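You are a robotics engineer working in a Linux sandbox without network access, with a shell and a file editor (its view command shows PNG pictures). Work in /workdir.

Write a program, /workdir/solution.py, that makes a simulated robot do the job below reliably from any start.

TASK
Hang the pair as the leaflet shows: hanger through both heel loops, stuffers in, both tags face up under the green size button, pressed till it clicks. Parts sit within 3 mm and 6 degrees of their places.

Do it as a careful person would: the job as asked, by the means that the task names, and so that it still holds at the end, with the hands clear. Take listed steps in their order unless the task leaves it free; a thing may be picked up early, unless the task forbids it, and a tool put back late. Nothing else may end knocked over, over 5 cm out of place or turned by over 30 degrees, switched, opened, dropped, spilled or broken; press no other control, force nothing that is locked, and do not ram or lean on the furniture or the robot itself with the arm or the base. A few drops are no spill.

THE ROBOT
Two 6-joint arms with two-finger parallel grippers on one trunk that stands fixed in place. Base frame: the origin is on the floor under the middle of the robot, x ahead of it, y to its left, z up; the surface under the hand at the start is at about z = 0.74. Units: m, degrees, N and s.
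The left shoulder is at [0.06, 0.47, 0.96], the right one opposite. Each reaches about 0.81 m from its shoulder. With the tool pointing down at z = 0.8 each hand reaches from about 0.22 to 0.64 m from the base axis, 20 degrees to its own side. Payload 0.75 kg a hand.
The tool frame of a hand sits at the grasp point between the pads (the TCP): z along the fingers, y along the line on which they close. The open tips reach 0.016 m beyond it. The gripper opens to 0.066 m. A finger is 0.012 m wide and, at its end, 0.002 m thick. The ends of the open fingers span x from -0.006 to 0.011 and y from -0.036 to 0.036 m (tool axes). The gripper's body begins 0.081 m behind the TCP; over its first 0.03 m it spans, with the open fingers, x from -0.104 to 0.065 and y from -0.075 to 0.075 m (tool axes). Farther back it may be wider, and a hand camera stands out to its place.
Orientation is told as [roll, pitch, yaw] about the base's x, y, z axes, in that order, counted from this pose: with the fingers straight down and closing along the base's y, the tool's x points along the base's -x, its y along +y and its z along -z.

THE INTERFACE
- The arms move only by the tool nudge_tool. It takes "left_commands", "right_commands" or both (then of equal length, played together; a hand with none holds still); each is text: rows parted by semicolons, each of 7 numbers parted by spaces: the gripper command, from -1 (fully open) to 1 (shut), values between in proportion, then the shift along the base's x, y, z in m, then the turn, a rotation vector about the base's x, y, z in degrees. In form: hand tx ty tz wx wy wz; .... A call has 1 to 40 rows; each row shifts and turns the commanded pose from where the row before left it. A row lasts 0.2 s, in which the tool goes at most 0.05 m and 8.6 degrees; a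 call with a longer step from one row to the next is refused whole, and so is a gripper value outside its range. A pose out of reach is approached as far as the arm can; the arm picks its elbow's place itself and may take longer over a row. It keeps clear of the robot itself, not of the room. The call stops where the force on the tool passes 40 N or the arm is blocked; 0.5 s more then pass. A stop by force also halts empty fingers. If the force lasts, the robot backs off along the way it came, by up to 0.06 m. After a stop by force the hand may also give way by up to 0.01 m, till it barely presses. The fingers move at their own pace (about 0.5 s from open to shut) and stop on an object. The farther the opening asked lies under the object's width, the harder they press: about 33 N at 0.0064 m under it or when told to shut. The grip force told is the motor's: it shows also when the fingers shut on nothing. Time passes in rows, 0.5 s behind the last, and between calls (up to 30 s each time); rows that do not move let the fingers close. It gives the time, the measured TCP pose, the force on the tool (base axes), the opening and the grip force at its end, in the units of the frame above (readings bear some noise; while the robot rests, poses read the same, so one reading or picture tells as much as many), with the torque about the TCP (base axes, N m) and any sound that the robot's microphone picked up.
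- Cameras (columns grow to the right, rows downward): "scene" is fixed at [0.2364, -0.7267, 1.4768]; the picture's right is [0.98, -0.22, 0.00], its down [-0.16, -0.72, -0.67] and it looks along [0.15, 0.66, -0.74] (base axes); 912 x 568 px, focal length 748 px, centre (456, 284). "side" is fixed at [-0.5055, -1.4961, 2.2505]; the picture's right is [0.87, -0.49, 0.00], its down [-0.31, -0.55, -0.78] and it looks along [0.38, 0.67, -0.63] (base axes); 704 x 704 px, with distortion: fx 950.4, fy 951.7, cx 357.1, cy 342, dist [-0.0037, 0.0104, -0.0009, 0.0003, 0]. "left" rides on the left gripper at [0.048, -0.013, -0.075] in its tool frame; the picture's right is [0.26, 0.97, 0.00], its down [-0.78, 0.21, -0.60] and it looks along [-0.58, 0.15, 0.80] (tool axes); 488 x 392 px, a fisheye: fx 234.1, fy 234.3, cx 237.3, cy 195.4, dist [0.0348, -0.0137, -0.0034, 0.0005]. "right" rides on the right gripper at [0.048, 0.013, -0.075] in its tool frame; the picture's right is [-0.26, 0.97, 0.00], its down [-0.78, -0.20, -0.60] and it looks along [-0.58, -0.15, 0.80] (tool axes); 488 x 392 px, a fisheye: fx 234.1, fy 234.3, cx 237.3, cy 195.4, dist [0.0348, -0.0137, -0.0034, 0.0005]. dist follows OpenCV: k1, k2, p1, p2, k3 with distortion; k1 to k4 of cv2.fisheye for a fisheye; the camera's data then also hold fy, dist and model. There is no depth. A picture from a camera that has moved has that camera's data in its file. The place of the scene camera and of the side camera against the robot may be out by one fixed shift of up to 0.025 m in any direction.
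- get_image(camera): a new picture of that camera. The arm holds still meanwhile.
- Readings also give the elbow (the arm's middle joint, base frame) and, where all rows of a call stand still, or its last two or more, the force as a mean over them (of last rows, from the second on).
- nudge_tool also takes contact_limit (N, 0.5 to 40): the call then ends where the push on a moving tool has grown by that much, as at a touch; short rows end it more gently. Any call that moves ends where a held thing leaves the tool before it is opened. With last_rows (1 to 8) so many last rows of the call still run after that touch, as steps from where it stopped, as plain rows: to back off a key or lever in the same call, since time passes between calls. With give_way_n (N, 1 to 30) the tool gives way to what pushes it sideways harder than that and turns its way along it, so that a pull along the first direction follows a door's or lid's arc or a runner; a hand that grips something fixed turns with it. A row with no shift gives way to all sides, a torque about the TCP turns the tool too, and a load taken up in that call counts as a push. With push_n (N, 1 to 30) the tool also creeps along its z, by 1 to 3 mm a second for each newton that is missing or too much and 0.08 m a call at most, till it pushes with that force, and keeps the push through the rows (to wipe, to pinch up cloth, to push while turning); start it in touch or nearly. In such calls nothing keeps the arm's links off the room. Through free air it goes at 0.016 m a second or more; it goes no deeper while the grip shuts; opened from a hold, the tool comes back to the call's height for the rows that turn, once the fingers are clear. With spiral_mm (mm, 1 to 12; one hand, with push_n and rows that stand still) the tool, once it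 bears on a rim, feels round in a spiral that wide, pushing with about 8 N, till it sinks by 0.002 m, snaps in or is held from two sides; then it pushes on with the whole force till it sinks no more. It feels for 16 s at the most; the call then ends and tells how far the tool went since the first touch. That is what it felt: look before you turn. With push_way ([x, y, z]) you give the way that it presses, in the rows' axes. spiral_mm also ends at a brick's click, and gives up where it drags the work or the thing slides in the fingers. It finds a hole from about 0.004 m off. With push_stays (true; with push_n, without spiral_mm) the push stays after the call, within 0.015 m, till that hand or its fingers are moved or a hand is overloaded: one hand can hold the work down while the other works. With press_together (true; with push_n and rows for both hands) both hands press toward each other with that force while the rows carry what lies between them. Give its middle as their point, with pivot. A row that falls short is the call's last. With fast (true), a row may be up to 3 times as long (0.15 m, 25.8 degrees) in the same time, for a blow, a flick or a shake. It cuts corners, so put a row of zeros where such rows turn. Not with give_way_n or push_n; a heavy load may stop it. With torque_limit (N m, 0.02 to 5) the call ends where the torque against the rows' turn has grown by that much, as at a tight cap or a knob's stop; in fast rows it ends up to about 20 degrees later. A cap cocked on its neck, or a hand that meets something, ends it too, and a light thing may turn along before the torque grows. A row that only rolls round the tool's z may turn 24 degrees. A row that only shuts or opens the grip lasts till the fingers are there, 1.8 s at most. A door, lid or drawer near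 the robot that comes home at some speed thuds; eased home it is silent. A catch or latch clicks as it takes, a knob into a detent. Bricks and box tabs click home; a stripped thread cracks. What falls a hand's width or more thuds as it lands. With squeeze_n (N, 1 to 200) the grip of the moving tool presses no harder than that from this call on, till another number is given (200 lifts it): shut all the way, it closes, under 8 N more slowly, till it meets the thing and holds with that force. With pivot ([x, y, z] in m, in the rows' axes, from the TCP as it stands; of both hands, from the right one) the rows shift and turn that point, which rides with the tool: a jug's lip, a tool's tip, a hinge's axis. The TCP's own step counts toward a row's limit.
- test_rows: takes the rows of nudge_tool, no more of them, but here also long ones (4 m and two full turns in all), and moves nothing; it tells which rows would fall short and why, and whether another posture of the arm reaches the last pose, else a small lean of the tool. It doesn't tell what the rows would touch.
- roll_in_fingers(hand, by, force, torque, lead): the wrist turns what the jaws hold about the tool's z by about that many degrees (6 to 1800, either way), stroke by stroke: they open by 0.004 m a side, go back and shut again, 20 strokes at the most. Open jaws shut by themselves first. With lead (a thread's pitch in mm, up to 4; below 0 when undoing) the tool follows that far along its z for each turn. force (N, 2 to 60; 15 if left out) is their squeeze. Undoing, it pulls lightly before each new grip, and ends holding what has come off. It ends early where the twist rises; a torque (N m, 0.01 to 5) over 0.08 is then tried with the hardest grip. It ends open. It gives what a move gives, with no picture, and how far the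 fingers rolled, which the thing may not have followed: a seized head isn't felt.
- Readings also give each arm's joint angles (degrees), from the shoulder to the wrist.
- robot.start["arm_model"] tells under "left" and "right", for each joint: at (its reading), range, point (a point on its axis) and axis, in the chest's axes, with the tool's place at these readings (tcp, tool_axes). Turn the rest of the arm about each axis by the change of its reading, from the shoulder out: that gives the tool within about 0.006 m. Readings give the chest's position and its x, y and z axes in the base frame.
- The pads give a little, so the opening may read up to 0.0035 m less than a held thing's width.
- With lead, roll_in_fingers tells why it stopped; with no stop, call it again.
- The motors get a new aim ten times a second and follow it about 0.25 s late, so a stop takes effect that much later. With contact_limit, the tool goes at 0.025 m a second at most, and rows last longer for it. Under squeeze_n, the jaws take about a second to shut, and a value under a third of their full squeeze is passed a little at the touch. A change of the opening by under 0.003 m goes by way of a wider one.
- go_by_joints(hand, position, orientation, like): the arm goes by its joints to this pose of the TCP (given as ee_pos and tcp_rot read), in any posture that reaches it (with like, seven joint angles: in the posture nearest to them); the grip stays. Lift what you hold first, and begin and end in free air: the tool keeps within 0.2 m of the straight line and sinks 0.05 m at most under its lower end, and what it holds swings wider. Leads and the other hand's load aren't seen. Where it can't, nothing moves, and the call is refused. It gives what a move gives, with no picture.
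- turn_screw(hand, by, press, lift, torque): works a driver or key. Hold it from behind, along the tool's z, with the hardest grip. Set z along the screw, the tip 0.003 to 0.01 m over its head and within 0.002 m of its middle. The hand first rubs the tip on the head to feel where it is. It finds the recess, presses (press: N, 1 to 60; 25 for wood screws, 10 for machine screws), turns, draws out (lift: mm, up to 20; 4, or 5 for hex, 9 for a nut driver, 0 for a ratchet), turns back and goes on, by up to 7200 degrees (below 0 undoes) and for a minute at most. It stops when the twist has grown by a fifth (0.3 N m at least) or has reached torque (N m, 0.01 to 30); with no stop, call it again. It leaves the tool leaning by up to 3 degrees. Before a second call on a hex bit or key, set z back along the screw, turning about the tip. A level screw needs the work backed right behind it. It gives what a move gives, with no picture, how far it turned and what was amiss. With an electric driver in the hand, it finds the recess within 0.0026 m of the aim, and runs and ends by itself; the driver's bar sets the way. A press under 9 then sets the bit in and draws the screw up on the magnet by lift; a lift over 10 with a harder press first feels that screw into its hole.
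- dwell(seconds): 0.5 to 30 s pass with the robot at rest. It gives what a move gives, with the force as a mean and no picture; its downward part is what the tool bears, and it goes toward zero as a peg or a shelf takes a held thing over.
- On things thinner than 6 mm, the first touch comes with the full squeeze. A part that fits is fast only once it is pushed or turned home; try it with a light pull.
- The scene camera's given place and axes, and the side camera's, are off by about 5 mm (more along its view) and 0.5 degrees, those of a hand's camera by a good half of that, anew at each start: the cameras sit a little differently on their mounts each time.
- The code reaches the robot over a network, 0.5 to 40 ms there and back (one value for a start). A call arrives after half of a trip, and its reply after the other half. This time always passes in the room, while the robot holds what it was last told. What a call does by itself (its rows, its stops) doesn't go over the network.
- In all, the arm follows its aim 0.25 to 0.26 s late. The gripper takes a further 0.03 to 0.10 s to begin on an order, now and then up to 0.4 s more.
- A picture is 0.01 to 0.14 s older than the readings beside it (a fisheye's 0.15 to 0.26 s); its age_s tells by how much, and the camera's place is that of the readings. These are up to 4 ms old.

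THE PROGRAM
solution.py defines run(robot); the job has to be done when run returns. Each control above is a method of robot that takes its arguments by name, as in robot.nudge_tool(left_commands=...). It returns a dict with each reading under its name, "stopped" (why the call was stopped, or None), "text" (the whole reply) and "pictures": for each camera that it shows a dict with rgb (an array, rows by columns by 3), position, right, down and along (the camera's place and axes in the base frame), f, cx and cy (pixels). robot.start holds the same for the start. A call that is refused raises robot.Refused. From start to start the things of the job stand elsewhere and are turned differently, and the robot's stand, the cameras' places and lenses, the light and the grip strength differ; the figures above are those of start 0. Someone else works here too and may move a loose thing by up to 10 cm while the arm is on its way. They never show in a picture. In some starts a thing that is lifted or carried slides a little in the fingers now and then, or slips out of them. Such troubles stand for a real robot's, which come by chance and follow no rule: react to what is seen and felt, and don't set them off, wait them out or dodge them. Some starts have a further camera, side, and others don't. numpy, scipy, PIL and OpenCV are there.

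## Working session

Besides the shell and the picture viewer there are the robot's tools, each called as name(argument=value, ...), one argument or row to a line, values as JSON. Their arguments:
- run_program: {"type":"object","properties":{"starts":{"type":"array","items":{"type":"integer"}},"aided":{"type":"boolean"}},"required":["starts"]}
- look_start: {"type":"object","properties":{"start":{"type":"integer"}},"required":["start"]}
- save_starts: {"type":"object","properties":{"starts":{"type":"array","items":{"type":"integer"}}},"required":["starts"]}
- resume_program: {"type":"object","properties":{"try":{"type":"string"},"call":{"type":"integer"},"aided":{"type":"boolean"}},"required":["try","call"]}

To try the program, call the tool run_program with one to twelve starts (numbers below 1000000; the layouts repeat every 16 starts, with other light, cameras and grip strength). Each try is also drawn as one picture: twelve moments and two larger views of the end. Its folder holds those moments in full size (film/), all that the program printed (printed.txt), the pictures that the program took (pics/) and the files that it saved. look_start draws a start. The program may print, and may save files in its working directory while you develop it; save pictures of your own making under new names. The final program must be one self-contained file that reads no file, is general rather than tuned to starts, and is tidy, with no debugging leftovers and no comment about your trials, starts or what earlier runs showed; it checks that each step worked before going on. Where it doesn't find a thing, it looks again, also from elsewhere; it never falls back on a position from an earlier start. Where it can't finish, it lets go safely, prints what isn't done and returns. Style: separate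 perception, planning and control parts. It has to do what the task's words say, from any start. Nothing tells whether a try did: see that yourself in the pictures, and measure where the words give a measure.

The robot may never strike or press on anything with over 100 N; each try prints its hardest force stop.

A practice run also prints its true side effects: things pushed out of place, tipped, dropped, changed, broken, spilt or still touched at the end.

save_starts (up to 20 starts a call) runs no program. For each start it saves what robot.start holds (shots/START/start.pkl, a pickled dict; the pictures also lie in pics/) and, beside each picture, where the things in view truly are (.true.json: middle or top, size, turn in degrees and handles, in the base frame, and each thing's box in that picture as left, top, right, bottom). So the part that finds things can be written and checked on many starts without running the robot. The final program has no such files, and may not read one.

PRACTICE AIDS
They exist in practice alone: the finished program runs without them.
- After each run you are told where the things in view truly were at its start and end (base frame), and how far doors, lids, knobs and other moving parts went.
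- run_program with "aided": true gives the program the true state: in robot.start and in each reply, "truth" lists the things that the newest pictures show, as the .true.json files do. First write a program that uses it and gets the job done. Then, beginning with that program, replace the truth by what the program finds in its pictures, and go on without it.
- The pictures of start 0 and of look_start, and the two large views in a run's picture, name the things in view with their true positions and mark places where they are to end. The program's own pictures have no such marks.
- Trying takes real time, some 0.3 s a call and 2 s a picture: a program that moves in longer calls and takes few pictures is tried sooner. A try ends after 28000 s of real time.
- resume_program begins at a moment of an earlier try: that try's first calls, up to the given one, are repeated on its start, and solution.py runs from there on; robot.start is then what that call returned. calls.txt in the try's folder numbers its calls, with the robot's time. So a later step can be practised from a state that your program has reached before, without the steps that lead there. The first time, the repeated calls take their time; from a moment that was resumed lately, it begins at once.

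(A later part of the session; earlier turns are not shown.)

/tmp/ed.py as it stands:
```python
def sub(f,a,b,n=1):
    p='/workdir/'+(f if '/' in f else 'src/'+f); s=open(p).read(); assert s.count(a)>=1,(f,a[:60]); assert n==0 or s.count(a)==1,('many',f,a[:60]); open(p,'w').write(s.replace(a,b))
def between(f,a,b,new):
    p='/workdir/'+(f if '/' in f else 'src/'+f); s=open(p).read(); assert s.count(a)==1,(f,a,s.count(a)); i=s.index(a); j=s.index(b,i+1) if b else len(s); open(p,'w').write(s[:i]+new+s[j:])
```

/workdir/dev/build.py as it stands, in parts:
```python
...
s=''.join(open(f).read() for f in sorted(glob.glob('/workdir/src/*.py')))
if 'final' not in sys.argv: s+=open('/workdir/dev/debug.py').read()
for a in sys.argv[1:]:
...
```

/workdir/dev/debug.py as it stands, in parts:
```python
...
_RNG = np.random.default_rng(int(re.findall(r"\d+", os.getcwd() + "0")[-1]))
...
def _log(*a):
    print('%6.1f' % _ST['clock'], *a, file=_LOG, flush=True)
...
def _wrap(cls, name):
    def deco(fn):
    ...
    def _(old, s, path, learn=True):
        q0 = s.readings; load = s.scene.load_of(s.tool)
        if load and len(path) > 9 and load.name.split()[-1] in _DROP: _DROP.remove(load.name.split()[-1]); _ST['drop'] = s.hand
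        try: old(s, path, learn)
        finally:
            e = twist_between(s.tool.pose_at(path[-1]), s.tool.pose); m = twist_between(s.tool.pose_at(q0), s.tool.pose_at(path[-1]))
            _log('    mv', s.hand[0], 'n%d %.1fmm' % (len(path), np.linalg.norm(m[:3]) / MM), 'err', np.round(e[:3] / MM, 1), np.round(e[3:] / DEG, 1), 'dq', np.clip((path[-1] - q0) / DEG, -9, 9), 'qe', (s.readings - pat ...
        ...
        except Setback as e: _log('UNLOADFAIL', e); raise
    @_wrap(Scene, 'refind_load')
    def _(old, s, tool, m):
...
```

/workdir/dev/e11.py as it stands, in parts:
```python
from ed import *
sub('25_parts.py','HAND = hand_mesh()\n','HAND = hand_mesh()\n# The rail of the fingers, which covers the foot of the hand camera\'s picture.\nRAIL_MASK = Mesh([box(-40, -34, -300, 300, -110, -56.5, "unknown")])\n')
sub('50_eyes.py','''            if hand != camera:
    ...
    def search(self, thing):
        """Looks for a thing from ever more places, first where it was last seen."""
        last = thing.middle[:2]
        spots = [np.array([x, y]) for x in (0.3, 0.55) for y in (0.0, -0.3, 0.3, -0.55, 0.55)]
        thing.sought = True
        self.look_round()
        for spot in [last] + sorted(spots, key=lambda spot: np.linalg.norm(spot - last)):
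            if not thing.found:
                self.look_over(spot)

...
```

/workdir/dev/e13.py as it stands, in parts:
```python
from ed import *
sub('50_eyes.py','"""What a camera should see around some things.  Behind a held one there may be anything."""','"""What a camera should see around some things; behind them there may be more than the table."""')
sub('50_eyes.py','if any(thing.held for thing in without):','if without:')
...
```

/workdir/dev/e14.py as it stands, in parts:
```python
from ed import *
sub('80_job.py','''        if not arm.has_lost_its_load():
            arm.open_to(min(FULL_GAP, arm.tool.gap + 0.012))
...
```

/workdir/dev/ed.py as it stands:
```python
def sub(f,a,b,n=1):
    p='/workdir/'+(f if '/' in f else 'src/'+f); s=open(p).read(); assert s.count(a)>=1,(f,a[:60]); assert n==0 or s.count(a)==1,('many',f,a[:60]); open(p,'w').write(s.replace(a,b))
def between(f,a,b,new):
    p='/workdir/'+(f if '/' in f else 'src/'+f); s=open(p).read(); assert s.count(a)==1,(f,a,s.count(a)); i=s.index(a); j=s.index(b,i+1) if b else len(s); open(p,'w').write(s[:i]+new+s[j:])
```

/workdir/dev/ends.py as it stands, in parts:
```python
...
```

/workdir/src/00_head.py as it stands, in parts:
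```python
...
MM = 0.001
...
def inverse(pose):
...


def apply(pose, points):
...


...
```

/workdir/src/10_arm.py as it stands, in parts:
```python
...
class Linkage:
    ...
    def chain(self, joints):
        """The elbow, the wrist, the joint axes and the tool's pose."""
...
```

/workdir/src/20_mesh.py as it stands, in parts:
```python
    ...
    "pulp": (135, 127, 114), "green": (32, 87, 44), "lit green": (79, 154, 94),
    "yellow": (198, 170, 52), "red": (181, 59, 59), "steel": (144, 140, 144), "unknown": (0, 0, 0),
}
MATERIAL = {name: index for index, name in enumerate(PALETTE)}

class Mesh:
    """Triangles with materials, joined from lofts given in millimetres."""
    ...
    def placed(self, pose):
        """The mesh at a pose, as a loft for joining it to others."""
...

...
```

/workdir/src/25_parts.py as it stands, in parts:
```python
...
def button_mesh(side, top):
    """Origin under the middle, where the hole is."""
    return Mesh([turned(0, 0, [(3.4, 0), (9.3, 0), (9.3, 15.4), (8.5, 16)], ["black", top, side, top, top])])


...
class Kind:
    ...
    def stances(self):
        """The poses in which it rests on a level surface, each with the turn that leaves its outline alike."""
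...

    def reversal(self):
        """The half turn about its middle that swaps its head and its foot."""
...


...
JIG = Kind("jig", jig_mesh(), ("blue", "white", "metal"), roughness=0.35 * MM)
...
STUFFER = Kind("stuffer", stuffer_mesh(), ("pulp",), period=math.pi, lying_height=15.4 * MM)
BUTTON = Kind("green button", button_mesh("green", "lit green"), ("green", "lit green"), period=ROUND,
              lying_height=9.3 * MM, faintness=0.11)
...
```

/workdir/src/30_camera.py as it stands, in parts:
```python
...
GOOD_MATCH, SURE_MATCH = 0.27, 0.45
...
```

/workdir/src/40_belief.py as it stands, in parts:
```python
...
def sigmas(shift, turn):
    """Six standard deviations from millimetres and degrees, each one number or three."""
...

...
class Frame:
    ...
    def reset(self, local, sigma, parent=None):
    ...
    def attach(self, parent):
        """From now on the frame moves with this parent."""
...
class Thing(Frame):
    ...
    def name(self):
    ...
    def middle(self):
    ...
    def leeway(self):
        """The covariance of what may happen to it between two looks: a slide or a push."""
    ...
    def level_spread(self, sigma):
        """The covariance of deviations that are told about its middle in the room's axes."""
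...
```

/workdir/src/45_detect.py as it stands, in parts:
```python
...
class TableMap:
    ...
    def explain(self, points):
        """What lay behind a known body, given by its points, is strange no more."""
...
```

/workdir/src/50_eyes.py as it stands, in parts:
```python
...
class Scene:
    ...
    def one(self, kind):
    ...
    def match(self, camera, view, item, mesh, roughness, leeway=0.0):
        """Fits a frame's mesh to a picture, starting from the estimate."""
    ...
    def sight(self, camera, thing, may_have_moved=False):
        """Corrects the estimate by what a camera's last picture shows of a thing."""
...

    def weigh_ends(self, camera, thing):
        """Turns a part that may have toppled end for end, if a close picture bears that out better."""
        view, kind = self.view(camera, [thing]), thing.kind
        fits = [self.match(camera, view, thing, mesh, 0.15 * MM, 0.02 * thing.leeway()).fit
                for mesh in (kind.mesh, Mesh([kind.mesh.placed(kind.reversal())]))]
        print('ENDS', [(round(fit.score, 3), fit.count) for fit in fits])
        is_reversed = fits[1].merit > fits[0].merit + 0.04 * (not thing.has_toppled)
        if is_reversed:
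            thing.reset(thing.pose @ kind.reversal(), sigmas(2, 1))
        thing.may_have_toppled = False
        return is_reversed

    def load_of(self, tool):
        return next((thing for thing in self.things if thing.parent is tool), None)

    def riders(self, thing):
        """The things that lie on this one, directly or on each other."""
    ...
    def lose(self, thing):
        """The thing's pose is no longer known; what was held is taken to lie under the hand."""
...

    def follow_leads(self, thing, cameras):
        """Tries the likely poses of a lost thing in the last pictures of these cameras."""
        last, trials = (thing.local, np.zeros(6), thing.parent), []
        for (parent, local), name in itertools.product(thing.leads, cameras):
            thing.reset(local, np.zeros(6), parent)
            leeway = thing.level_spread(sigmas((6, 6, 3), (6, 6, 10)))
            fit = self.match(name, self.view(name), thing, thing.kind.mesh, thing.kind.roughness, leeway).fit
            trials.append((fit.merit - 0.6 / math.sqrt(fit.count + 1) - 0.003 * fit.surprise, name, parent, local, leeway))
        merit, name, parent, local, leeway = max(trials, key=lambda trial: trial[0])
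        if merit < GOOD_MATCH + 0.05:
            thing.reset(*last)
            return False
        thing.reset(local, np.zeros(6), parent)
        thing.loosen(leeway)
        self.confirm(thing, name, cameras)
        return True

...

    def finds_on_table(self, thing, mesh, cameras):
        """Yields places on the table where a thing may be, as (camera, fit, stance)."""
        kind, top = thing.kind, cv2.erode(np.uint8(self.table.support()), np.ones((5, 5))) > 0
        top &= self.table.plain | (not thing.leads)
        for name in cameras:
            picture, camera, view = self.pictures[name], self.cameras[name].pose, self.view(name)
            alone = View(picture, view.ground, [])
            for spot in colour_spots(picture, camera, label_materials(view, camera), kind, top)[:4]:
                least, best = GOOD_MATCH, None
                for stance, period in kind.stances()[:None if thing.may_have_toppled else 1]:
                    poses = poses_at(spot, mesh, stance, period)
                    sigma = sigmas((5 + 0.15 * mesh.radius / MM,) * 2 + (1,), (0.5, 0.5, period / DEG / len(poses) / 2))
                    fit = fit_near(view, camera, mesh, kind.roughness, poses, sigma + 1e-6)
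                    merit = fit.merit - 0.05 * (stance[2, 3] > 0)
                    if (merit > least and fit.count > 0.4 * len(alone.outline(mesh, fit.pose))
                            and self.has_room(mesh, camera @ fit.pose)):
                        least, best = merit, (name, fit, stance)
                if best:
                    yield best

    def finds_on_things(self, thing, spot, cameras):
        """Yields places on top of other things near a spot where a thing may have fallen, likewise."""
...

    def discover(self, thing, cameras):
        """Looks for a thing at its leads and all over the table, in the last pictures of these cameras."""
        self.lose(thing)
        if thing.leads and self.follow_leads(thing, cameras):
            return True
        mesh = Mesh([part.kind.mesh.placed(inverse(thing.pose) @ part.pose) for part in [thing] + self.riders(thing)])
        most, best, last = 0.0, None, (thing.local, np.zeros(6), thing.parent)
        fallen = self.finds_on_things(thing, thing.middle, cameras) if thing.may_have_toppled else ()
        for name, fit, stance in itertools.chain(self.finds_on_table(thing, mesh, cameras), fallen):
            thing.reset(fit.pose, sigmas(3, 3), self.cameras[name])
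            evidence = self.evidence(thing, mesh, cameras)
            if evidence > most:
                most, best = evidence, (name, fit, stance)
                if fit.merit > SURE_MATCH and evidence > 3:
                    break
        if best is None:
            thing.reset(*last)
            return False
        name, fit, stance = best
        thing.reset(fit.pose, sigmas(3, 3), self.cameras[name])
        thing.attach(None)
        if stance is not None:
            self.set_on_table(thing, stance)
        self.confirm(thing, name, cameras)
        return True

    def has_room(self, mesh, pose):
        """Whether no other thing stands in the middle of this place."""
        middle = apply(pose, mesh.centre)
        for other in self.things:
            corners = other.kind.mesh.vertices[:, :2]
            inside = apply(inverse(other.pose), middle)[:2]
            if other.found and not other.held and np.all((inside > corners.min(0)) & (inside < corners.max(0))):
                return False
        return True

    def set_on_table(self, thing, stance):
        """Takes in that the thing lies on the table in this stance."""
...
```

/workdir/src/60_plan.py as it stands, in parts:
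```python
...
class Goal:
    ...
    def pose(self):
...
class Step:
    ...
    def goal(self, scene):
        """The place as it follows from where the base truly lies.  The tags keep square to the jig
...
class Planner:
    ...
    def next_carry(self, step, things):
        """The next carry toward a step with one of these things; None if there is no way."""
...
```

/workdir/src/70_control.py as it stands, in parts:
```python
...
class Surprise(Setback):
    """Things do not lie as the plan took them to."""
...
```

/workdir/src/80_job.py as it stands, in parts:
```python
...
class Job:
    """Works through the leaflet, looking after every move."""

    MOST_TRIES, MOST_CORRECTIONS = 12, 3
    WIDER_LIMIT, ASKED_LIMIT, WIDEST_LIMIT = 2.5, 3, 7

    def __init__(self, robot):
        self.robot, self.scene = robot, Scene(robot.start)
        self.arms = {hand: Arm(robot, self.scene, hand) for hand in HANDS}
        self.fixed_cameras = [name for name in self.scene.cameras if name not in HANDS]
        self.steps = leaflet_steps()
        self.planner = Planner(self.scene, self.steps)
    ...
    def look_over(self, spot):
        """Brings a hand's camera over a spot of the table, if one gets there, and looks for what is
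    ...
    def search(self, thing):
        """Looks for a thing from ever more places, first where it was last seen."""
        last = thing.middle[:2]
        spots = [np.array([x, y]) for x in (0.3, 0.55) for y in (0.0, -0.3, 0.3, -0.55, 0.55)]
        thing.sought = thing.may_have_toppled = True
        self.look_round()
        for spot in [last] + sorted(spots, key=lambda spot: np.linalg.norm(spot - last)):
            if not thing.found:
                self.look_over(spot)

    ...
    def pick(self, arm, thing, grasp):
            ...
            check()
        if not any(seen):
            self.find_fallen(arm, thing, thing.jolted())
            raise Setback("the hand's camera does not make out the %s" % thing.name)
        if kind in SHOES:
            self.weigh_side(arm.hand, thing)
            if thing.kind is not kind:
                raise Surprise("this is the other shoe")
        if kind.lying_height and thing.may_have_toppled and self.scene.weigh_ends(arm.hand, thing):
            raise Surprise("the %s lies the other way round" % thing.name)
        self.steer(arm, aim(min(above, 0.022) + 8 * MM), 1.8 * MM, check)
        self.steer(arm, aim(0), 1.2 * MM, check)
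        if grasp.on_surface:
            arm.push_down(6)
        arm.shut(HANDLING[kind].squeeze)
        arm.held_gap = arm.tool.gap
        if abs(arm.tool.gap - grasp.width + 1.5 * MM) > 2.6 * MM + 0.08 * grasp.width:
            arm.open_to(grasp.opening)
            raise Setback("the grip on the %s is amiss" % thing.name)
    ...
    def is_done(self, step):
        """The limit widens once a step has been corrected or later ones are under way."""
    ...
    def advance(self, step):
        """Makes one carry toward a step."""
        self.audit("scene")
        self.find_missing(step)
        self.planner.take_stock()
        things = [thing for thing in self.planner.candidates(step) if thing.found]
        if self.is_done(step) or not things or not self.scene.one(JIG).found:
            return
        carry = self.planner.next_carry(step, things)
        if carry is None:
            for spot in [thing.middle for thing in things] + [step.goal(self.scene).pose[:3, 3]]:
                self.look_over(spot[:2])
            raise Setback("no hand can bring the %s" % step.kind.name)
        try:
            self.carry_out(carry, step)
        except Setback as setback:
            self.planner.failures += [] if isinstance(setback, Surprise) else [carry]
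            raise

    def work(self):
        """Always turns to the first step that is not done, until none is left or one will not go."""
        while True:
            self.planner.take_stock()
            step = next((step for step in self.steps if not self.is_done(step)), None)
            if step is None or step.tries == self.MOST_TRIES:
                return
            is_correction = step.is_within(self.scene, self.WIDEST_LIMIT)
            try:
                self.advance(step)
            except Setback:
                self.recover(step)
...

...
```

View /workdir/v/o.png

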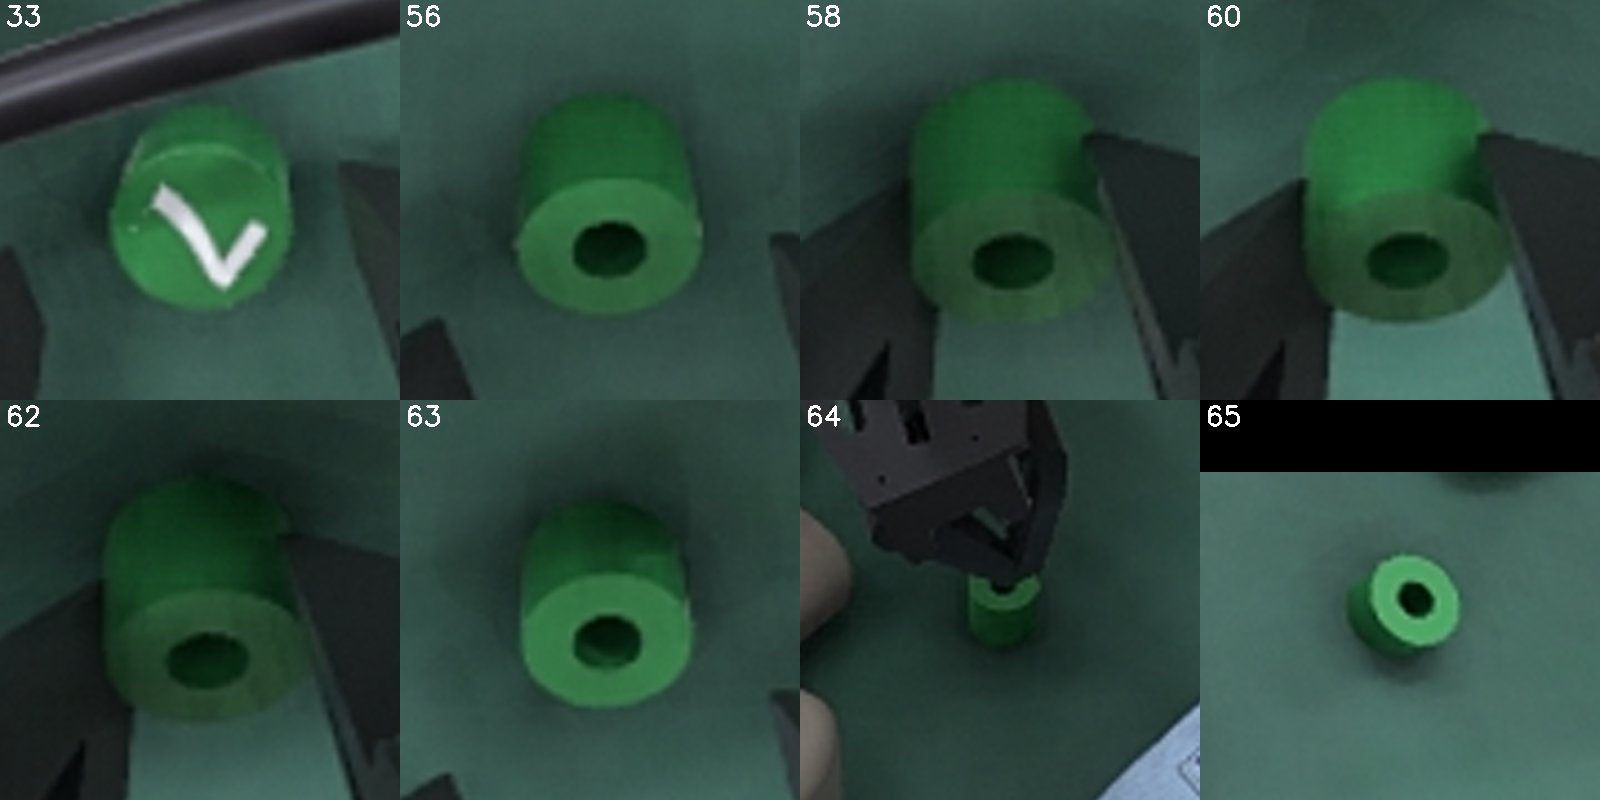

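```bash
cd /workdir/dev && python - <<'E'
from ed import *
sub('20_mesh.py','''"steel": (144, 140, 144), "unknown": (0, 0, 0),
''','''"steel": (144, 140, 144), "unknown": (0, 0, 0),
    "bore": (14, 58, 26),
''')
sub('25_parts.py','["black", top, side, top, top]','["bore", top, side, top, top]')
between('50_eyes.py','''        print('ENDS',''','        if is_reversed:','''        gain = (fits[1].score - 0.3) * fits[1].count - (fits[0].score - 0.3) * fits[0].count
        print('ENDS', round(gain, 1))
        is_reversed = gain > (0 if thing.has_toppled else 6)
''')
E
sed -n 1,16p ../src/20_mesh.py; python ends.py 029_start30 028_start20 028_start24 028_start25 028_start26 028_start27 | tr '\n' ';'
```

```text
# ======================================================================================
# Models: meshes
# ======================================================================================

# Colours of the materials; they are used relative to each other, so a colour cast does no harm.
PALETTE = {
    "table": (74, 107, 92), "white": (221, 215, 207), "metal": (169, 166, 172),
    "blue": (35, 60, 90), "black": (47, 46, 47), "wood": (144, 110, 77),
    "kraft": (207, 168, 114), "print": (105, 83, 70), "cloth": (155, 177, 199),
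    "purple": (136, 120, 176), "lining": (52, 45, 81), "sole": (147, 144, 151),
    "pulp": (135, 127, 114), "green": (32, 87, 44), "lit green": (79, 154, 94),
    "yellow": (198, 170, 52), "red": (181, 59, 59), "steel": (144, 140, 144), "unknown": (0, 0, 0),
    "bore": (14, 58, 26),
}
MATERIAL = {name: index for index, name in enumerate(PALETTE)}

start30 24 stu 3.0 -3.9;start30 33 gre -3.3 -5.1;start30 56 gre 9.5 8.5;start30 79 stu -3.4 -8.5;start20 61 stu -1.5 -4.9;start20 72 stu 3.5 0.1;start20 104 gre -5.6 -5.7;start24 28 stu 2.2 0.4;start24 51 stu -2.3 -4.8;start24 62 stu 4.3 5.9;start24 93 gre -5.5 -6.0;start25 59 stu 0.9 0.3;start25 71 stu -3.4 -5.3;start25 81 stu 4.1 -0.5;start25 112 gre -3.2 -3.6;start26 41 stu 0.3 -4.3;start26 54 stu 4.1 -2.1;start26 86 gre -2.2 -3.1;start27 29 gre -5.1 -5.0;start27 65 stu 4.6 3.0;start27 89 stu -1.4 -1.6;start27 103 stu -0.2 -5.9;start27 136 gre -4.9 -5.8;
```

```bash
cd /workdir/dev && python - <<'E'
from ed import *
between('50_eyes.py','    def weigh_ends(','    def load_of','''    def weigh_ends(self, camera, thing):
        """Turns a part end for end if a close picture bears that out better, and tells whether it did.
        A button that lies on its side may hide its hole, so it stays in doubt."""
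        view, kind = self.view(camera, [thing]), thing.kind
        fits = [self.match(camera, view, thing, mesh, 0.15 * MM, 0.02 * thing.leeway()).fit
                for mesh in (kind.mesh, Mesh([kind.mesh.placed(kind.reversal())]))]
        as_held, reversed_ = ((fit.score - 0.3) * fit.count for fit in fits)
        is_reversed = reversed_ > as_held + (kind is BUTTON)
        if is_reversed:
            thing.reset(thing.pose @ kind.reversal(), sigmas(2, 1))
        thing.may_have_toppled = kind is BUTTON and thing.has_toppled
        return is_reversed

''')
sub('50_eyes.py','as_held, reversed_ =','as_taken, turned_over =')
sub('50_eyes.py','reversed_ > as_held','turned_over > as_taken')
sub('80_job.py','''        if kind.lying_height and thing.may_have_toppled and self.scene.weigh_ends(arm.hand, thing):
            raise Surprise("the %s lies the other way round" % thing.name)
''','''        elif thing.may_have_toppled and (kind is BUTTON or kind is STUFFER and thing.has_toppled):
            if self.scene.weigh_ends(arm.hand, thing):
                raise Surprise("the %s lies the other way round" % thing.name)
''')
sub('80_job.py','MOST_TRIES, MOST_CORRECTIONS = 12, 3','MOST_TRIES, MOST_CORRECTIONS = 16, 3')
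sub('80_job.py','step.tries == self.MOST_TRIES','step.tries >= self.MOST_TRIES')
sub('80_job.py','''        if self.is_done(step) or not things or not self.scene.one(JIG).found:
            return
        carry = self.planner.next_carry(step, things)
        if carry is None:
            for spot in [thing.middle for thing in things] + [step.goal(self.scene).pose[:3, 3]]:
                self.look_over(spot[:2])
''','''        if self.is_done(step):
            return
        carry = self.planner.next_carry(step, things) if things and self.scene.one(JIG).found else None
        if carry is None:
            step.tries += self.MOST_TRIES // 4
            for thing in things:
                self.look_over(thing.middle[:2])
                self.look_over(step.goal(self.scene).pose[:2, 3])
''')
sub('80_job.py','thing.sought = thing.may_have_toppled = True','thing.sought = True')
sub('dev/debug.py','''load.name.split()[-1] in _DROP:''','''load.name.split()[-1] in _DROP and _RNG.random() < 0.6:''')
sub('dev/debug.py','''    @_wrap(Scene, 'refind_load')''','''    @_wrap(Scene, 'weigh_ends')
    def _(old, s, cam, t):
        r = old(s, cam, t); _log('  ENDS', t.name, r); return r
    @_wrap(Scene, 'refind_load')''')
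E
CAMS= python det.py 100 101 102 103 104 105 2>&1 | tail -12; cat build.py sm.sh dl.sh
```

```text
100 4 9s [-0.2   0.29  1.54] L[ 39. -26.] []
101 5 11s [0.   0.95 1.55] L[-11.  33.] ['UNSEEN red button']
102 6 10s [0.74 0.62 1.87] L[-23.  24.] []
103 7 7s [0.81 0.51 1.64] L[ 54. -42.] []
104 8 9s [-0.07 -0.51  1.68] L[ 42. -31.] []
105 9 10s [ 0.09 -0.98  1.73] L[ 29. -34.] []
import glob,sys
s=''.join(open(f).read() for f in sorted(glob.glob('/workdir/src/*.py')))
if 'final' not in sys.argv: s+=open('/workdir/dev/debug.py').read()
for a in sys.argv[1:]:
    if a.startswith('only='): s=s.replace('_ONLY = None','_ONLY = [%s]'%a[5:])
    if a.startswith('drop='): s=s.replace('_DROP = []','_DROP = %r'%a[5:].split(','))
open('/workdir/solution.py','w').write(s); compile(s,'solution.py','exec'); print(len(s.split('\n')),'lines')
#!/bin/bash
for d in "$@"; do echo "== $d"; grep -E "SETBACK|PLACED|CARRY|EXC|BRING|UNLOAD|brought|REFIND|END|TEXT|GOREF|GOSTOP|SQUARED" /workdir/runs/$d/log.txt | cut -c1-${W:-160} | head -${N:-60}; done
#!/bin/bash
# dl.sh RUN : from first drop on, condensed
grep -E "TESTDROP|SETBACK|PLACED|CARRY|EXC|UNLOAD|discover|END" /workdir/runs/$1/log.txt | grep -v "^   0.0" | grep -v "BRINGFAIL" | sed "s/\[\]//; s/'//g; s/  */ /g; s/ call [0-9]*//; s/ roll 0//" | awk -v t0=${2:-0} '$1>=t0' | cut -c1-${W:-150} | head -${N:-30}
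```

```bash
cd /workdir/dev && python - <<'E'
from ed import *
between('50_eyes.py','    def follow_leads(','    def finds_on_table(','''    def finds_at_leads(self, thing, cameras):
        """Yields the best fit at a lost thing's leads, if it is good, as (camera, fit, None)."""
        trials = []
        for (parent, local), name in itertools.product(thing.leads, cameras):
            thing.reset(local, np.zeros(6), parent)
            leeway = thing.level_spread(sigmas((6, 6, 3), (6, 6, 10)))
            fit = self.match(name, self.view(name), thing, thing.kind.mesh, thing.kind.roughness, leeway).fit
            trials.append((fit.merit - 0.6 / math.sqrt(fit.count + 1) - 0.003 * fit.surprise, name, fit))
        merit, name, fit = max(trials, key=lambda trial: trial[0], default=(0, None, None))
        if merit > GOOD_MATCH + 0.05:
            yield name, fit, None

''')
between('50_eyes.py','    def discover(','    def has_room','''    def discover(self, thing, cameras):
        """Looks for a thing at its leads, all over the table and on top of others, in the last pictures
        of these cameras; if it is found, all of them refine its pose."""
        self.lose(thing)
        parts, last = [thing] + self.riders(thing), (thing.local, np.zeros(6), thing.parent)
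        mesh = Mesh([part.kind.mesh.placed(inverse(thing.pose) @ part.pose) for part in parts])
        finds = itertools.chain(self.finds_at_leads(thing, cameras), self.finds_on_table(thing, mesh, cameras),
                                self.finds_on_things(thing, thing.middle, cameras) if thing.leads else ())
        most, best = 0.0, None
        for name, fit, stance in finds:
            thing.reset(fit.pose, sigmas(3, 3), self.cameras[name])
            evidence = self.evidence(thing, mesh, cameras)
            if evidence > most:
                most, best = evidence, (name, fit, stance)
                if fit.merit > SURE_MATCH and evidence > 3:
                    break
        if best is None:
            thing.reset(*last)
            return False
        first, fit, stance = best
        thing.reset(fit.pose, sigmas(3, 3), self.cameras[first])
        thing.attach(None)
        if stance is not None:
            self.set_on_table(thing, stance)
        for part in parts:
            part.found, part.sought, part.leads = True, False, []
            self.table.explain(apply(part.pose, part.kind.hull))
        for name, part in itertools.product(sorted(cameras, key=lambda name: name != first), parts):
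            self.sight(name, part)
        return True

''')
sub('50_eyes.py','kind.stances()[:None if thing.may_have_toppled else 1]','kind.stances()[:None if thing.leads else 1]')
E
grep -n "may_have_toppled\|confirm\|follow_leads" ../src/*.py | cut -c1-150; python rum.py 029_start33 hanger 9 10 11; python rum.py 029_start30 stuffer 28 29 30;  python rum.py 029_start30 green_button 37 38 39; python det.py 100 101
```

```text
../src/40_belief.py:159:        self.leads, self.sought, self.may_have_toppled = [], False, False
../src/50_eyes.py:166:        thing.may_have_toppled = kind is BUTTON and thing.has_toppled
../src/50_eyes.py:182:            thing.leads, thing.may_have_toppled = [(thing.parent, thing.local)], True
../src/80_job.py:183:        elif thing.may_have_toppled and (kind is BUTTON or kind is STUFFER and thing.has_toppled):
last [402. 120. 749.]
   cand [410. 212. 766.] yaw 10 tilt 26 ev 5.4  t 5.1
True [410. 212. 766.] yaw 10 tilt 26 5.2s
[(array([408., 215., 766.]), 10.0)]
last [ 408. -248.  772.]
   cand [ 390. -251.  755.] yaw 107 tilt 90 ev 7.7  t 0.7
True [ 389. -252.  755.] yaw 107 tilt 90 0.7s
[(array([ 384., -258.,  755.]), 12.0), (array([ 358., -340.,  772.]), 41.0)]
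last [ 460. -285.  748.]
   cand [ 602. -253.  748.] yaw -0 tilt 0 ev 10.2  t 0.3
True [ 602. -253.  748.] yaw 0 tilt 0 0.3s
[(array([ 597., -259.,  748.]), -60.0)]
100 4 8s [-0.2   0.29  1.54] L[ 39. -26.] []
101 5 10s [0.   0.95 1.55] L[-11.  33.] ['UNSEEN red button']
```

```bash
cd /workdir && sed -i 's/may_have_toppled/may_be_reversed/g' src/*.py dev/debug.py && python dev/build.py drop=shoe,shoe,stuffer,stuffer
```

```text
2913 lines
```

run_program(
  starts=[40,41,42,43,44,45,46,47],
  aided=true,
)

```text
start 40: the program ran to its end; ended at 796 s after 487 calls; force stops 0; side effects: none; picture: runs/031_start40/film.png
truly, at the start (base frame, m): studded hanger middle [0.33, 0.369, 0.771], turned -88.0 degrees; kraft tag middle [0.342, 0.27, 0.763], turned -88.0 degrees; barcode tag middle [0.344, 0.205, 0.763], turned -88.0 degrees; light blue trainer middle [0.527, -0.42, 0.782], turned -2.0 degrees; pulp stuffer middle [0.44, -0.185, 0.772], turned -142.0 degrees; light blue trainer middle [0.267, -0.192, 0.782], turned -150.0 degrees; pulp stuffer middle [0.447, -0.394, 0.772], turned 60.0 degrees; green size button middle [0.306, 0.126, 0.748], turned -69.0 degrees; shoe strap middle [0.272, -0.2, 0.802], turned to -0.0 degrees (shut 0.0, open 110.0); yellow size button middle [0.42, 0.22, 0.748], turned -90.0 degrees; tag rest middle [0.341, 0.305, 0.751], turned -88.0 degrees; red size button middle [0.46, 0.28, 0.748], turned -90.0 degrees; shoe strap middle [0.527, -0.411, 0.802], turned to -0.0 degrees (shut 0.0, open 110.0); leaflet middle [0.7, -0.082, 0.873], turned -97.0 degrees
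truly, at the end (base frame, m): studded hanger middle [0.306, -0.051, 0.819], turned -90.0 degrees; kraft tag middle [0.305, -0.031, 0.815], turned 179.0 degrees; barcode tag middle [0.305, -0.071, 0.816], turned 0.0 degrees; light blue trainer middle [0.431, -0.007, 0.782], turned -90.0 degrees; pulp stuffer middle [0.397, -0.007, 0.795], turned 90.0 degrees; light blue trainer middle [0.431, -0.092, 0.782], turned -90.0 degrees; pulp stuffer middle [0.398, -0.093, 0.795], turned 89.0 degrees; green size button middle [0.304, -0.051, 0.825], turned -56.0 degrees; tag rest middle [0.341, 0.305, 0.751], turned -88.0 degrees; yellow size button middle [0.42, 0.22, 0.748], turned -90.0 degrees; shoe strap middle [0.44, -0.092, 0.802], turned to -0.0 degrees (shut 0.0, open 110.0)
truly, parts that move: shoe strap turns from 0 (shut) to 110 (open) degrees: -0 at the start, -0 to -0 on the way, -0 at the end; shoe strap turns from 0 (shut) to 110 (open) degrees: -0 at the start, -0 to -0 on the way, -0 at the end; shoe strap turns from 0 (shut) to 110 (open) degrees: -0 at the start, -0 to -0 on the way, -0 at the end; shoe strap turns from 0 (shut) to 110 (open) degrees: -0 at the start, -0 to -0 on the way, -0 at the end; shoe strap turns from 0 (shut) to 110 (open) degrees: -0 at the start, -0 to -0 on the way, -0 at the end; shoe strap turns from 0 (shut) to 110 (open) degrees: -0 at the start, -0 to -0 on the way, -0 at the end; shoe strap turns from 0 (shut) to 110 (open) degrees: -0 at the start, -0 to -0 on the way, -0 at the end; shoe strap turns from 0 (shut) to 110 (open) degrees: -0 at the start, -0 to -0 on the way, -0 at the end
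The pair is hung.

start 41: the program ran to its end; ended at 949 s after 580 calls; force stops 0; side effects: none; picture: runs/031_start41/film.png
truly, at the start (base frame, m): studded hanger middle [0.375, 0.263, 0.771], turned -92.0 degrees; kraft tag middle [0.38, 0.163, 0.763], turned -92.0 degrees; barcode tag middle [0.378, 0.098, 0.763], turned -92.0 degrees; light blue trainer middle [0.609, -0.344, 0.782], turned -124.0 degrees; pulp stuffer middle [0.394, 0.027, 0.772], turned -70.0 degrees; light blue trainer middle [0.529, -0.091, 0.782], turned -14.0 degrees; pulp stuffer middle [0.549, -0.48, 0.772], turned -27.0 degrees; green size button middle [0.422, -0.159, 0.748], turned -59.0 degrees; tag rest middle [0.382, 0.198, 0.751], turned -92.0 degrees; yellow size button middle [0.52, 0.22, 0.748], turned -90.0 degrees; shoe strap middle [0.532, -0.082, 0.802], turned to -0.0 degrees (shut 0.0, open 110.0); red size button middle [0.56, 0.28, 0.748], turned -90.0 degrees; shoe strap middle [0.617, -0.349, 0.802], turned to -0.0 degrees (shut 0.0, open 110.0)
truly, at the end (base frame, m): studded hanger middle [0.406, -0.051, 0.819], turned -89.0 degrees; kraft tag middle [0.405, -0.031, 0.815], turned 178.0 degrees; barcode tag middle [0.404, -0.071, 0.816], turned -1.0 degrees; light blue trainer middle [0.532, -0.007, 0.782], turned -88.0 degrees; pulp stuffer middle [0.499, -0.091, 0.795], turned 90.0 degrees; light blue trainer middle [0.533, -0.093, 0.782], turned -90.0 degrees; pulp stuffer middle [0.5, -0.007, 0.795], turned -87.0 degrees; green size button middle [0.404, -0.051, 0.825], turned -43.0 degrees; tag rest middle [0.382, 0.198, 0.751], turned -92.0 degrees
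truly, parts that move: shoe strap turns from 0 (shut) to 110 (open) degrees: -0 at the start, -0 to -0 on the way, -0 at the end; shoe strap turns from 0 (shut) to 110 (open) degrees: -0 at the start, -0 to -0 on the way, -0 at the end; shoe strap turns from 0 (shut) to 110 (open) degrees: -0 at the start, -0 to -0 on the way, -0 at the end; shoe strap turns from 0 (shut) to 110 (open) degrees: -0 at the start, -0 to -0 on the way, -0 at the end; shoe strap turns from 0 (shut) to 110 (open) degrees: -0 at the start, -0 to -0 on the way, -0 at the end; shoe strap turns from 0 (shut) to 110 (open) degrees: -0 at the start, -0 to -0 on the way, -0 at the end; shoe strap turns from 0 (shut) to 110 (open) degrees: -0 at the start, -0 to -0 on the way, -0 at the end; shoe strap turns from 0 (shut) to 110 (open) degrees: -0 at the start, -0 to -0 on the way, -0 at the end
The pair is hung.

start 42: the program ran to its end; ended at 515 s after 303 calls; force stops 0; side effects: none; picture: runs/031_start42/film.png
truly, at the start (base frame, m): studded hanger middle [0.352, 0.333, 0.771], turned -86.0 degrees; kraft tag middle [0.369, 0.234, 0.763], turned -86.0 degrees; barcode tag middle [0.374, 0.169, 0.763], turned -86.0 degrees; light blue trainer middle [0.52, -0.419, 0.782], turned -41.0 degrees; pulp stuffer middle [0.341, -0.311, 0.772], turned -10.0 degrees; light blue trainer middle [0.521, -0.207, 0.782], turned -157.0 degrees; pulp stuffer middle [0.31, -0.196, 0.772], turned -107.0 degrees; green size button middle [0.394, 0.076, 0.748], turned 32.0 degrees; tag rest middle [0.366, 0.269, 0.751], turned -86.0 degrees; yellow size button middle [0.52, 0.22, 0.748], turned -90.0 degrees; shoe strap middle [0.524, -0.216, 0.802], turned to -0.0 degrees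 (shut 0.0, open 110.0); red size button middle [0.56, 0.28, 0.748], turned -90.0 degrees; shoe strap middle [0.526, -0.411, 0.802], turned to -0.0 degrees (shut 0.0, open 110.0)
truly, at the end (base frame, m): studded hanger middle [0.406, -0.051, 0.819], turned -89.0 degrees; kraft tag middle [0.405, -0.031, 0.815], turned 179.0 degrees; barcode tag middle [0.405, -0.072, 0.816], turned 1.0 degrees; light blue trainer middle [0.532, -0.006, 0.782], turned -88.0 degrees; pulp stuffer middle [0.497, -0.007, 0.795], turned -89.0 degrees; light blue trainer middle [0.532, -0.094, 0.782], turned -89.0 degrees; pulp stuffer middle [0.497, -0.092, 0.795], turned -89.0 degrees; green size button middle [0.404, -0.051, 0.825], turned 3.0 degrees; tag rest middle [0.366, 0.269, 0.751], turned -86.0 degrees
truly, parts that move: shoe strap turns from 0 (shut) to 110 (open) degrees: -0 at the start, -0 to -0 on the way, -0 at the end; shoe strap turns from 0 (shut) to 110 (open) degrees: -0 at the start, -0 to -0 on the way, -0 at the end; shoe strap turns from 0 (shut) to 110 (open) degrees: -0 at the start, -0 to -0 on the way, -0 at the end; shoe strap turns from 0 (shut) to 110 (open) degrees: -0 at the start, -0 to -0 on the way, -0 at the end; shoe strap turns from 0 (shut) to 110 (open) degrees: -0 at the start, -0 to -0 on the way, -0 at the end; shoe strap turns from 0 (shut) to 110 (open) degrees: -0 at the start, -0 to -0 on the way, -0 at the end; shoe strap turns from 0 (shut) to 110 (open) degrees: -0 at the start, -0 to -0 on the way, -0 at the end; shoe strap turns from 0 (shut) to 110 (open) degrees: -0 at the start, -0 to -0 on the way, -0 at the end
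The pair is hung.

start 43: the program ran to its end; ended at 580 s after 362 calls; force stops 0; side effects: none; picture: runs/031_start43/film.png
truly, at the start (base frame, m): studded hanger middle [0.363, 0.286, 0.771], turned -87.0 degrees; kraft tag middle [0.378, 0.187, 0.763], turned -87.0 degrees; barcode tag middle [0.382, 0.122, 0.763], turned -87.0 degrees; light blue trainer middle [0.476, -0.396, 0.782], turned -151.0 degrees; pulp stuffer middle [0.316, -0.022, 0.772], turned 121.0 degrees; light blue trainer middle [0.559, -0.127, 0.782], turned 41.0 degrees; pulp stuffer middle [0.408, -0.228, 0.772], turned 25.0 degrees; green size button middle [0.428, -0.107, 0.748], turned -78.0 degrees; tag rest middle [0.376, 0.222, 0.751], turned -87.0 degrees; yellow size button middle [0.47, 0.17, 0.748], turned -90.0 degrees; shoe strap middle [0.553, -0.12, 0.802], turned to -0.0 degrees (shut 0.0, open 110.0); red size button middle [0.51, 0.23, 0.748], turned -90.0 degrees; shoe strap middle [0.481, -0.404, 0.802], turned to -0.0 degrees (shut 0.0, open 110.0)
truly, at the end (base frame, m): studded hanger middle [0.356, -0.099, 0.819], turned -90.0 degrees; kraft tag middle [0.355, -0.08, 0.815], turned 180.0 degrees; barcode tag middle [0.354, -0.12, 0.816], turned 0.0 degrees; light blue trainer middle [0.482, -0.057, 0.782], turned -90.0 degrees; pulp stuffer middle [0.449, -0.141, 0.795], turned 90.0 degrees; light blue trainer middle [0.482, -0.142, 0.782], turned -89.0 degrees; pulp stuffer middle [0.448, -0.057, 0.795], turned -89.0 degrees; green size button middle [0.355, -0.099, 0.825], turned -96.0 degrees; tag rest middle [0.376, 0.222, 0.751], turned -87.0 degrees
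truly, parts that move: shoe strap turns from 0 (shut) to 110 (open) degrees: -0 at the start, -0 to -0 on the way, -0 at the end; shoe strap turns from 0 (shut) to 110 (open) degrees: -0 at the start, -0 to -0 on the way, -0 at the end; shoe strap turns from 0 (shut) to 110 (open) degrees: -0 at the start, -0 to -0 on the way, -0 at the end; shoe strap turns from 0 (shut) to 110 (open) degrees: -0 at the start, -0 to -0 on the way, -0 at the end; shoe strap turns from 0 (shut) to 110 (open) degrees: -0 at the start, -0 to -0 on the way, -0 at the end; shoe strap turns from 0 (shut) to 110 (open) degrees: -0 at the start, -0 to -0 on the way, -0 at the end; shoe strap turns from 0 (shut) to 110 (open) degrees: -0 at the start, -0 to -0 on the way, -0 at the end; shoe strap turns from 0 (shut) to 110 (open) degrees: -0 at the start, -0 to -0 on the way, -0 at the end
The pair is hung.

start 44: the program ran to its end; ended at 776 s after 487 calls; force stops 0; side effects: none; picture: runs/031_start44/film.png
truly, at the start (base frame, m): studded hanger middle [0.37, 0.199, 0.771], turned -93.0 degrees; kraft tag middle [0.373, 0.098, 0.763], turned -93.0 degrees; barcode tag middle [0.369, 0.033, 0.763], turned -93.0 degrees; light blue trainer middle [0.463, -0.571, 0.782], turned -91.0 degrees; pulp stuffer middle [0.319, -0.16, 0.772], turned -74.0 degrees; light blue trainer middle [0.411, -0.328, 0.782], turned -71.0 degrees; pulp stuffer middle [0.577, -0.193, 0.772], turned 158.0 degrees; green size button middle [0.397, -0.057, 0.748], turned 164.0 degrees; tag rest middle [0.375, 0.133, 0.751], turned -93.0 degrees; shoe strap middle [0.42, -0.325, 0.802], turned to -0.0 degrees (shut 0.0, open 110.0); yellow size button middle [0.52, 0.07,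 0.748], turned -90.0 degrees; red size button middle [0.56, 0.13, 0.748], turned -90.0 degrees
truly, at the end (base frame, m): studded hanger middle [0.406, -0.2, 0.819], turned -90.0 degrees; kraft tag middle [0.406, -0.18, 0.815], turned 178.0 degrees; barcode tag middle [0.405, -0.22, 0.816], turned 1.0 degrees; light blue trainer middle [0.533, -0.157, 0.782], turned -89.0 degrees; pulp stuffer middle [0.5, -0.156, 0.795], turned -89.0 degrees; light blue trainer middle [0.532, -0.243, 0.782], turned -89.0 degrees; pulp stuffer middle [0.498, -0.242, 0.795], turned -89.0 degrees; green size button middle [0.404, -0.2, 0.825], turned -166.0 degrees; tag rest middle [0.375, 0.133, 0.751], turned -93.0 degrees
truly, parts that move: shoe strap turns from 0 (shut) to 110 (open) degrees: -0 at the start, -0 to -0 on the way, -0 at the end; shoe strap turns from 0 (shut) to 110 (open) degrees: -0 at the start, -0 to -0 on the way, -0 at the end; shoe strap turns from 0 (shut) to 110 (open) degrees: -0 at the start, -0 to -0 on the way, -0 at the end; shoe strap turns from 0 (shut) to 110 (open) degrees: -0 at the start, -0 to -0 on the way, -0 at the end; shoe strap turns from 0 (shut) to 110 (open) degrees: -0 at the start, -0 to -0 on the way, -0 at the end; shoe strap turns from 0 (shut) to 110 (open) degrees: -0 at the start, -0 to -0 on the way, -0 at the end; shoe strap turns from 0 (shut) to 110 (open) degrees: -0 at the start, -0 to -0 on the way, -0 at the end; shoe strap turns from 0 (shut) to 110 (open) degrees: -0 at the start, -0 to -0 on the way, -0 at the end
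The pair is hung.

start 45: the program ran to its end; ended at 1782 s after 1306 calls; force stops 0; side effects: none; picture: runs/031_start45/film.png
truly, at the start (base frame, m): studded hanger middle [0.4, 0.249, 0.771], turned -109.0 degrees; kraft tag middle [0.376, 0.152, 0.763], turned -109.0 degrees; barcode tag middle [0.354, 0.09, 0.763], turned -109.0 degrees; light blue trainer middle [0.543, -0.084, 0.782], turned 20.0 degrees; pulp stuffer middle [0.594, -0.326, 0.772], turned 7.0 degrees; light blue trainer middle [0.397, -0.308, 0.782], turned -93.0 degrees; pulp stuffer middle [0.386, -0.472, 0.772], turned -180.0 degrees; green size button middle [0.601, 0.278, 0.748], turned 95.0 degrees; shoe strap middle [0.406, -0.309, 0.802], turned to -0.0 degrees (shut 0.0, open 110.0); tag rest middle [0.387, 0.185, 0.751], turned -109.0 degrees; yellow size button middle [0.52, 0.17, 0.748], turned -90.0 degrees; shoe strap middle [0.539, -0.075, 0.802], turned to -0.0 degrees (shut 0.0, open 110.0); red size button middle [0.56, 0.23, 0.748], turned -90.0 degrees; leaflet middle [0.755, -0.135, 0.873], turned -95.0 degrees
truly, at the end (base frame, m): studded hanger middle [0.406, -0.1, 0.819], turned -90.0 degrees; kraft tag middle [0.403, -0.079, 0.815], turned -178.0 degrees; barcode tag middle [0.405, -0.12, 0.816], turned 1.0 degrees; light blue trainer middle [0.533, -0.055, 0.782], turned -89.0 degrees; pulp stuffer middle [0.499, -0.058, 0.795], turned -89.0 degrees; light blue trainer middle [0.532, -0.143, 0.782], turned -89.0 degrees; pulp stuffer middle [0.499, -0.141, 0.795], turned 91.0 degrees; green size button middle [0.404, -0.1, 0.825], turned 85.0 degrees; tag rest middle [0.387, 0.185, 0.751], turned -109.0 degrees
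truly, parts that move: shoe strap turns from 0 (shut) to 110 (open) degrees: -0 at the start, -0 to -0 on the way, -0 at the end; shoe strap turns from 0 (shut) to 110 (open) degrees: -0 at the start, -0 to -0 on the way, -0 at the end; shoe strap turns from 0 (shut) to 110 (open) degrees: -0 at the start, -0 to -0 on the way, -0 at the end; shoe strap turns from 0 (shut) to 110 (open) degrees: -0 at the start, -0 to -0 on the way, -0 at the end; shoe strap turns from 0 (shut) to 110 (open) degrees: -0 at the start, -0 to -0 on the way, -0 at the end; shoe strap turns from 0 (shut) to 110 (open) degrees: -0 at the start, -0 to -0 on the way, -0 at the end; shoe strap turns from 0 (shut) to 110 (open) degrees: -0 at the start, -0 to -0 on the way, -0 at the end; shoe strap turns from 0 (shut) to 110 (open) degrees: -0 at the start, -0 to -0 on the way, -0 at the end
The pair is hung.

start 46: the program ran to its end; ended at 625 s after 391 calls; force stops 0; side effects: none; picture: runs/031_start46/film.png
truly, at the start (base frame, m): studded hanger middle [0.354, 0.127, 0.771], turned -95.0 degrees; kraft tag middle [0.354, 0.027, 0.763], turned -95.0 degrees; barcode tag middle [0.348, -0.038, 0.763], turned -95.0 degrees; light blue trainer middle [0.555, -0.525, 0.782], turned -75.0 degrees; pulp stuffer middle [0.544, -0.038, 0.772], turned 25.0 degrees; light blue trainer middle [0.495, -0.405, 0.782], turned 88.0 degrees; pulp stuffer middle [0.358, -0.34, 0.772], turned -49.0 degrees; green size button middle [0.479, -0.12, 0.748], turned -49.0 degrees; tag rest middle [0.357, 0.062, 0.751], turned -95.0 degrees; shoe strap middle [0.485, -0.404, 0.802], turned to -0.0 degrees (shut 0.0, open 110.0); yellow size button middle [0.52, 0.12,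 0.748], turned -90.0 degrees; red size button middle [0.56, 0.18, 0.748], turned -90.0 degrees
truly, at the end (base frame, m): studded hanger middle [0.406, -0.15, 0.819], turned -90.0 degrees; kraft tag middle [0.405, -0.13, 0.815], turned -180.0 degrees; barcode tag middle [0.405, -0.17, 0.816], turned 1.0 degrees; light blue trainer middle [0.533, -0.108, 0.782], turned -89.0 degrees; pulp stuffer middle [0.497, -0.107, 0.795], turned -90.0 degrees; light blue trainer middle [0.532, -0.193, 0.782], turned -90.0 degrees; pulp stuffer middle [0.498, -0.191, 0.795], turned 87.0 degrees; green size button middle [0.405, -0.15, 0.825], turned -60.0 degrees; tag rest middle [0.357, 0.062, 0.751], turned -95.0 degrees
truly, parts that move: shoe strap turns from 0 (shut) to 110 (open) degrees: -0 at the start, -0 to -0 on the way, -0 at the end; shoe strap turns from 0 (shut) to 110 (open) degrees: -0 at the start, -0 to -0 on the way, -0 at the end; shoe strap turns from 0 (shut) to 110 (open) degrees: -0 at the start, -0 to -0 on the way, -0 at the end; shoe strap turns from 0 (shut) to 110 (open) degrees: -0 at the start, -0 to -0 on the way, -0 at the end; shoe strap turns from 0 (shut) to 110 (open) degrees: -0 at the start, -0 to -0 on the way, -0 at the end; shoe strap turns from 0 (shut) to 110 (open) degrees: -0 at the start, -0 to -0 on the way, -0 at the end; shoe strap turns from 0 (shut) to 110 (open) degrees: -0 at the start, -0 to -0 on the way, -0 at the end; shoe strap turns from 0 (shut) to 110 (open) degrees: -0 at the start, -0 to -0 on the way, -0 at the end
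The pair is hung.

start 47: the program ran to its end; ended at 809 s after 501 calls; force stops 0; side effects: none; picture: runs/031_start47/film.png
truly, at the start (base frame, m): studded hanger middle [0.425, 0.331, 0.771], turned -101.0 degrees; kraft tag middle [0.414, 0.231, 0.763], turned -101.0 degrees; barcode tag middle [0.401, 0.167, 0.763], turned -101.0 degrees; light blue trainer middle [0.47, -0.47, 0.782], turned -109.0 degrees; pulp stuffer middle [0.446, -0.225, 0.772], turned 59.0 degrees; light blue trainer middle [0.57, -0.256, 0.782], turned -169.0 degrees; pulp stuffer middle [0.42, -0.155, 0.772], turned -62.0 degrees; green size button middle [0.519, -0.037, 0.748], turned -175.0 degrees; shoe strap middle [0.571, -0.266, 0.802], turned to -0.0 degrees (shut 0.0, open 110.0); tag rest middle [0.421, 0.265, 0.751], turned -101.0 degrees; yellow size button middle [0.57, 0.22, 0.748], turned -90.0 degrees; shoe strap middle [0.479, -0.472, 0.802], turned to -0.0 degrees (shut 0.0, open 110.0); red size button middle [0.61, 0.28, 0.748], turned -90.0 degrees
truly, at the end (base frame, m): studded hanger middle [0.456, -0.05, 0.819], turned -90.0 degrees; kraft tag middle [0.454, -0.03, 0.815], turned -179.0 degrees; barcode tag middle [0.455, -0.069, 0.816], turned 1.0 degrees; light blue trainer middle [0.583, -0.005, 0.782], turned -90.0 degrees; pulp stuffer middle [0.548, -0.005, 0.795], turned 90.0 degrees; light blue trainer middle [0.584, -0.092, 0.782], turned -90.0 degrees; pulp stuffer middle [0.549, -0.09, 0.795], turned 91.0 degrees; green size button middle [0.454, -0.05, 0.825], turned -161.0 degrees; tag rest middle [0.421, 0.265, 0.751], turned -101.0 degrees
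truly, parts that move: shoe strap turns from 0 (shut) to 110 (open) degrees: -0 at the start, -0 to -0 on the way, -0 at the end; shoe strap turns from 0 (shut) to 110 (open) degrees: -0 at the start, -0 to -0 on the way, -0 at the end; shoe strap turns from 0 (shut) to 110 (open) degrees: -0 at the start, -0 to -0 on the way, -0 at the end; shoe strap turns from 0 (shut) to 110 (open) degrees: -0 at the start, -0 to -0 on the way, -0 at the end; shoe strap turns from 0 (shut) to 110 (open) degrees: -0 at the start, -0 to -0 on the way, -0 at the end; shoe strap turns from 0 (shut) to 110 (open) degrees: -0 at the start, -0 to -0 on the way, -0 at the end; shoe strap turns from 0 (shut) to 110 (open) degrees: -0 at the start, -0 to -0 on the way, -0 at the end; shoe strap turns from 0 (shut) to 110 (open) degrees: -0 at the start, -0 to -0 on the way, -0 at the end
The pair is hung.
```

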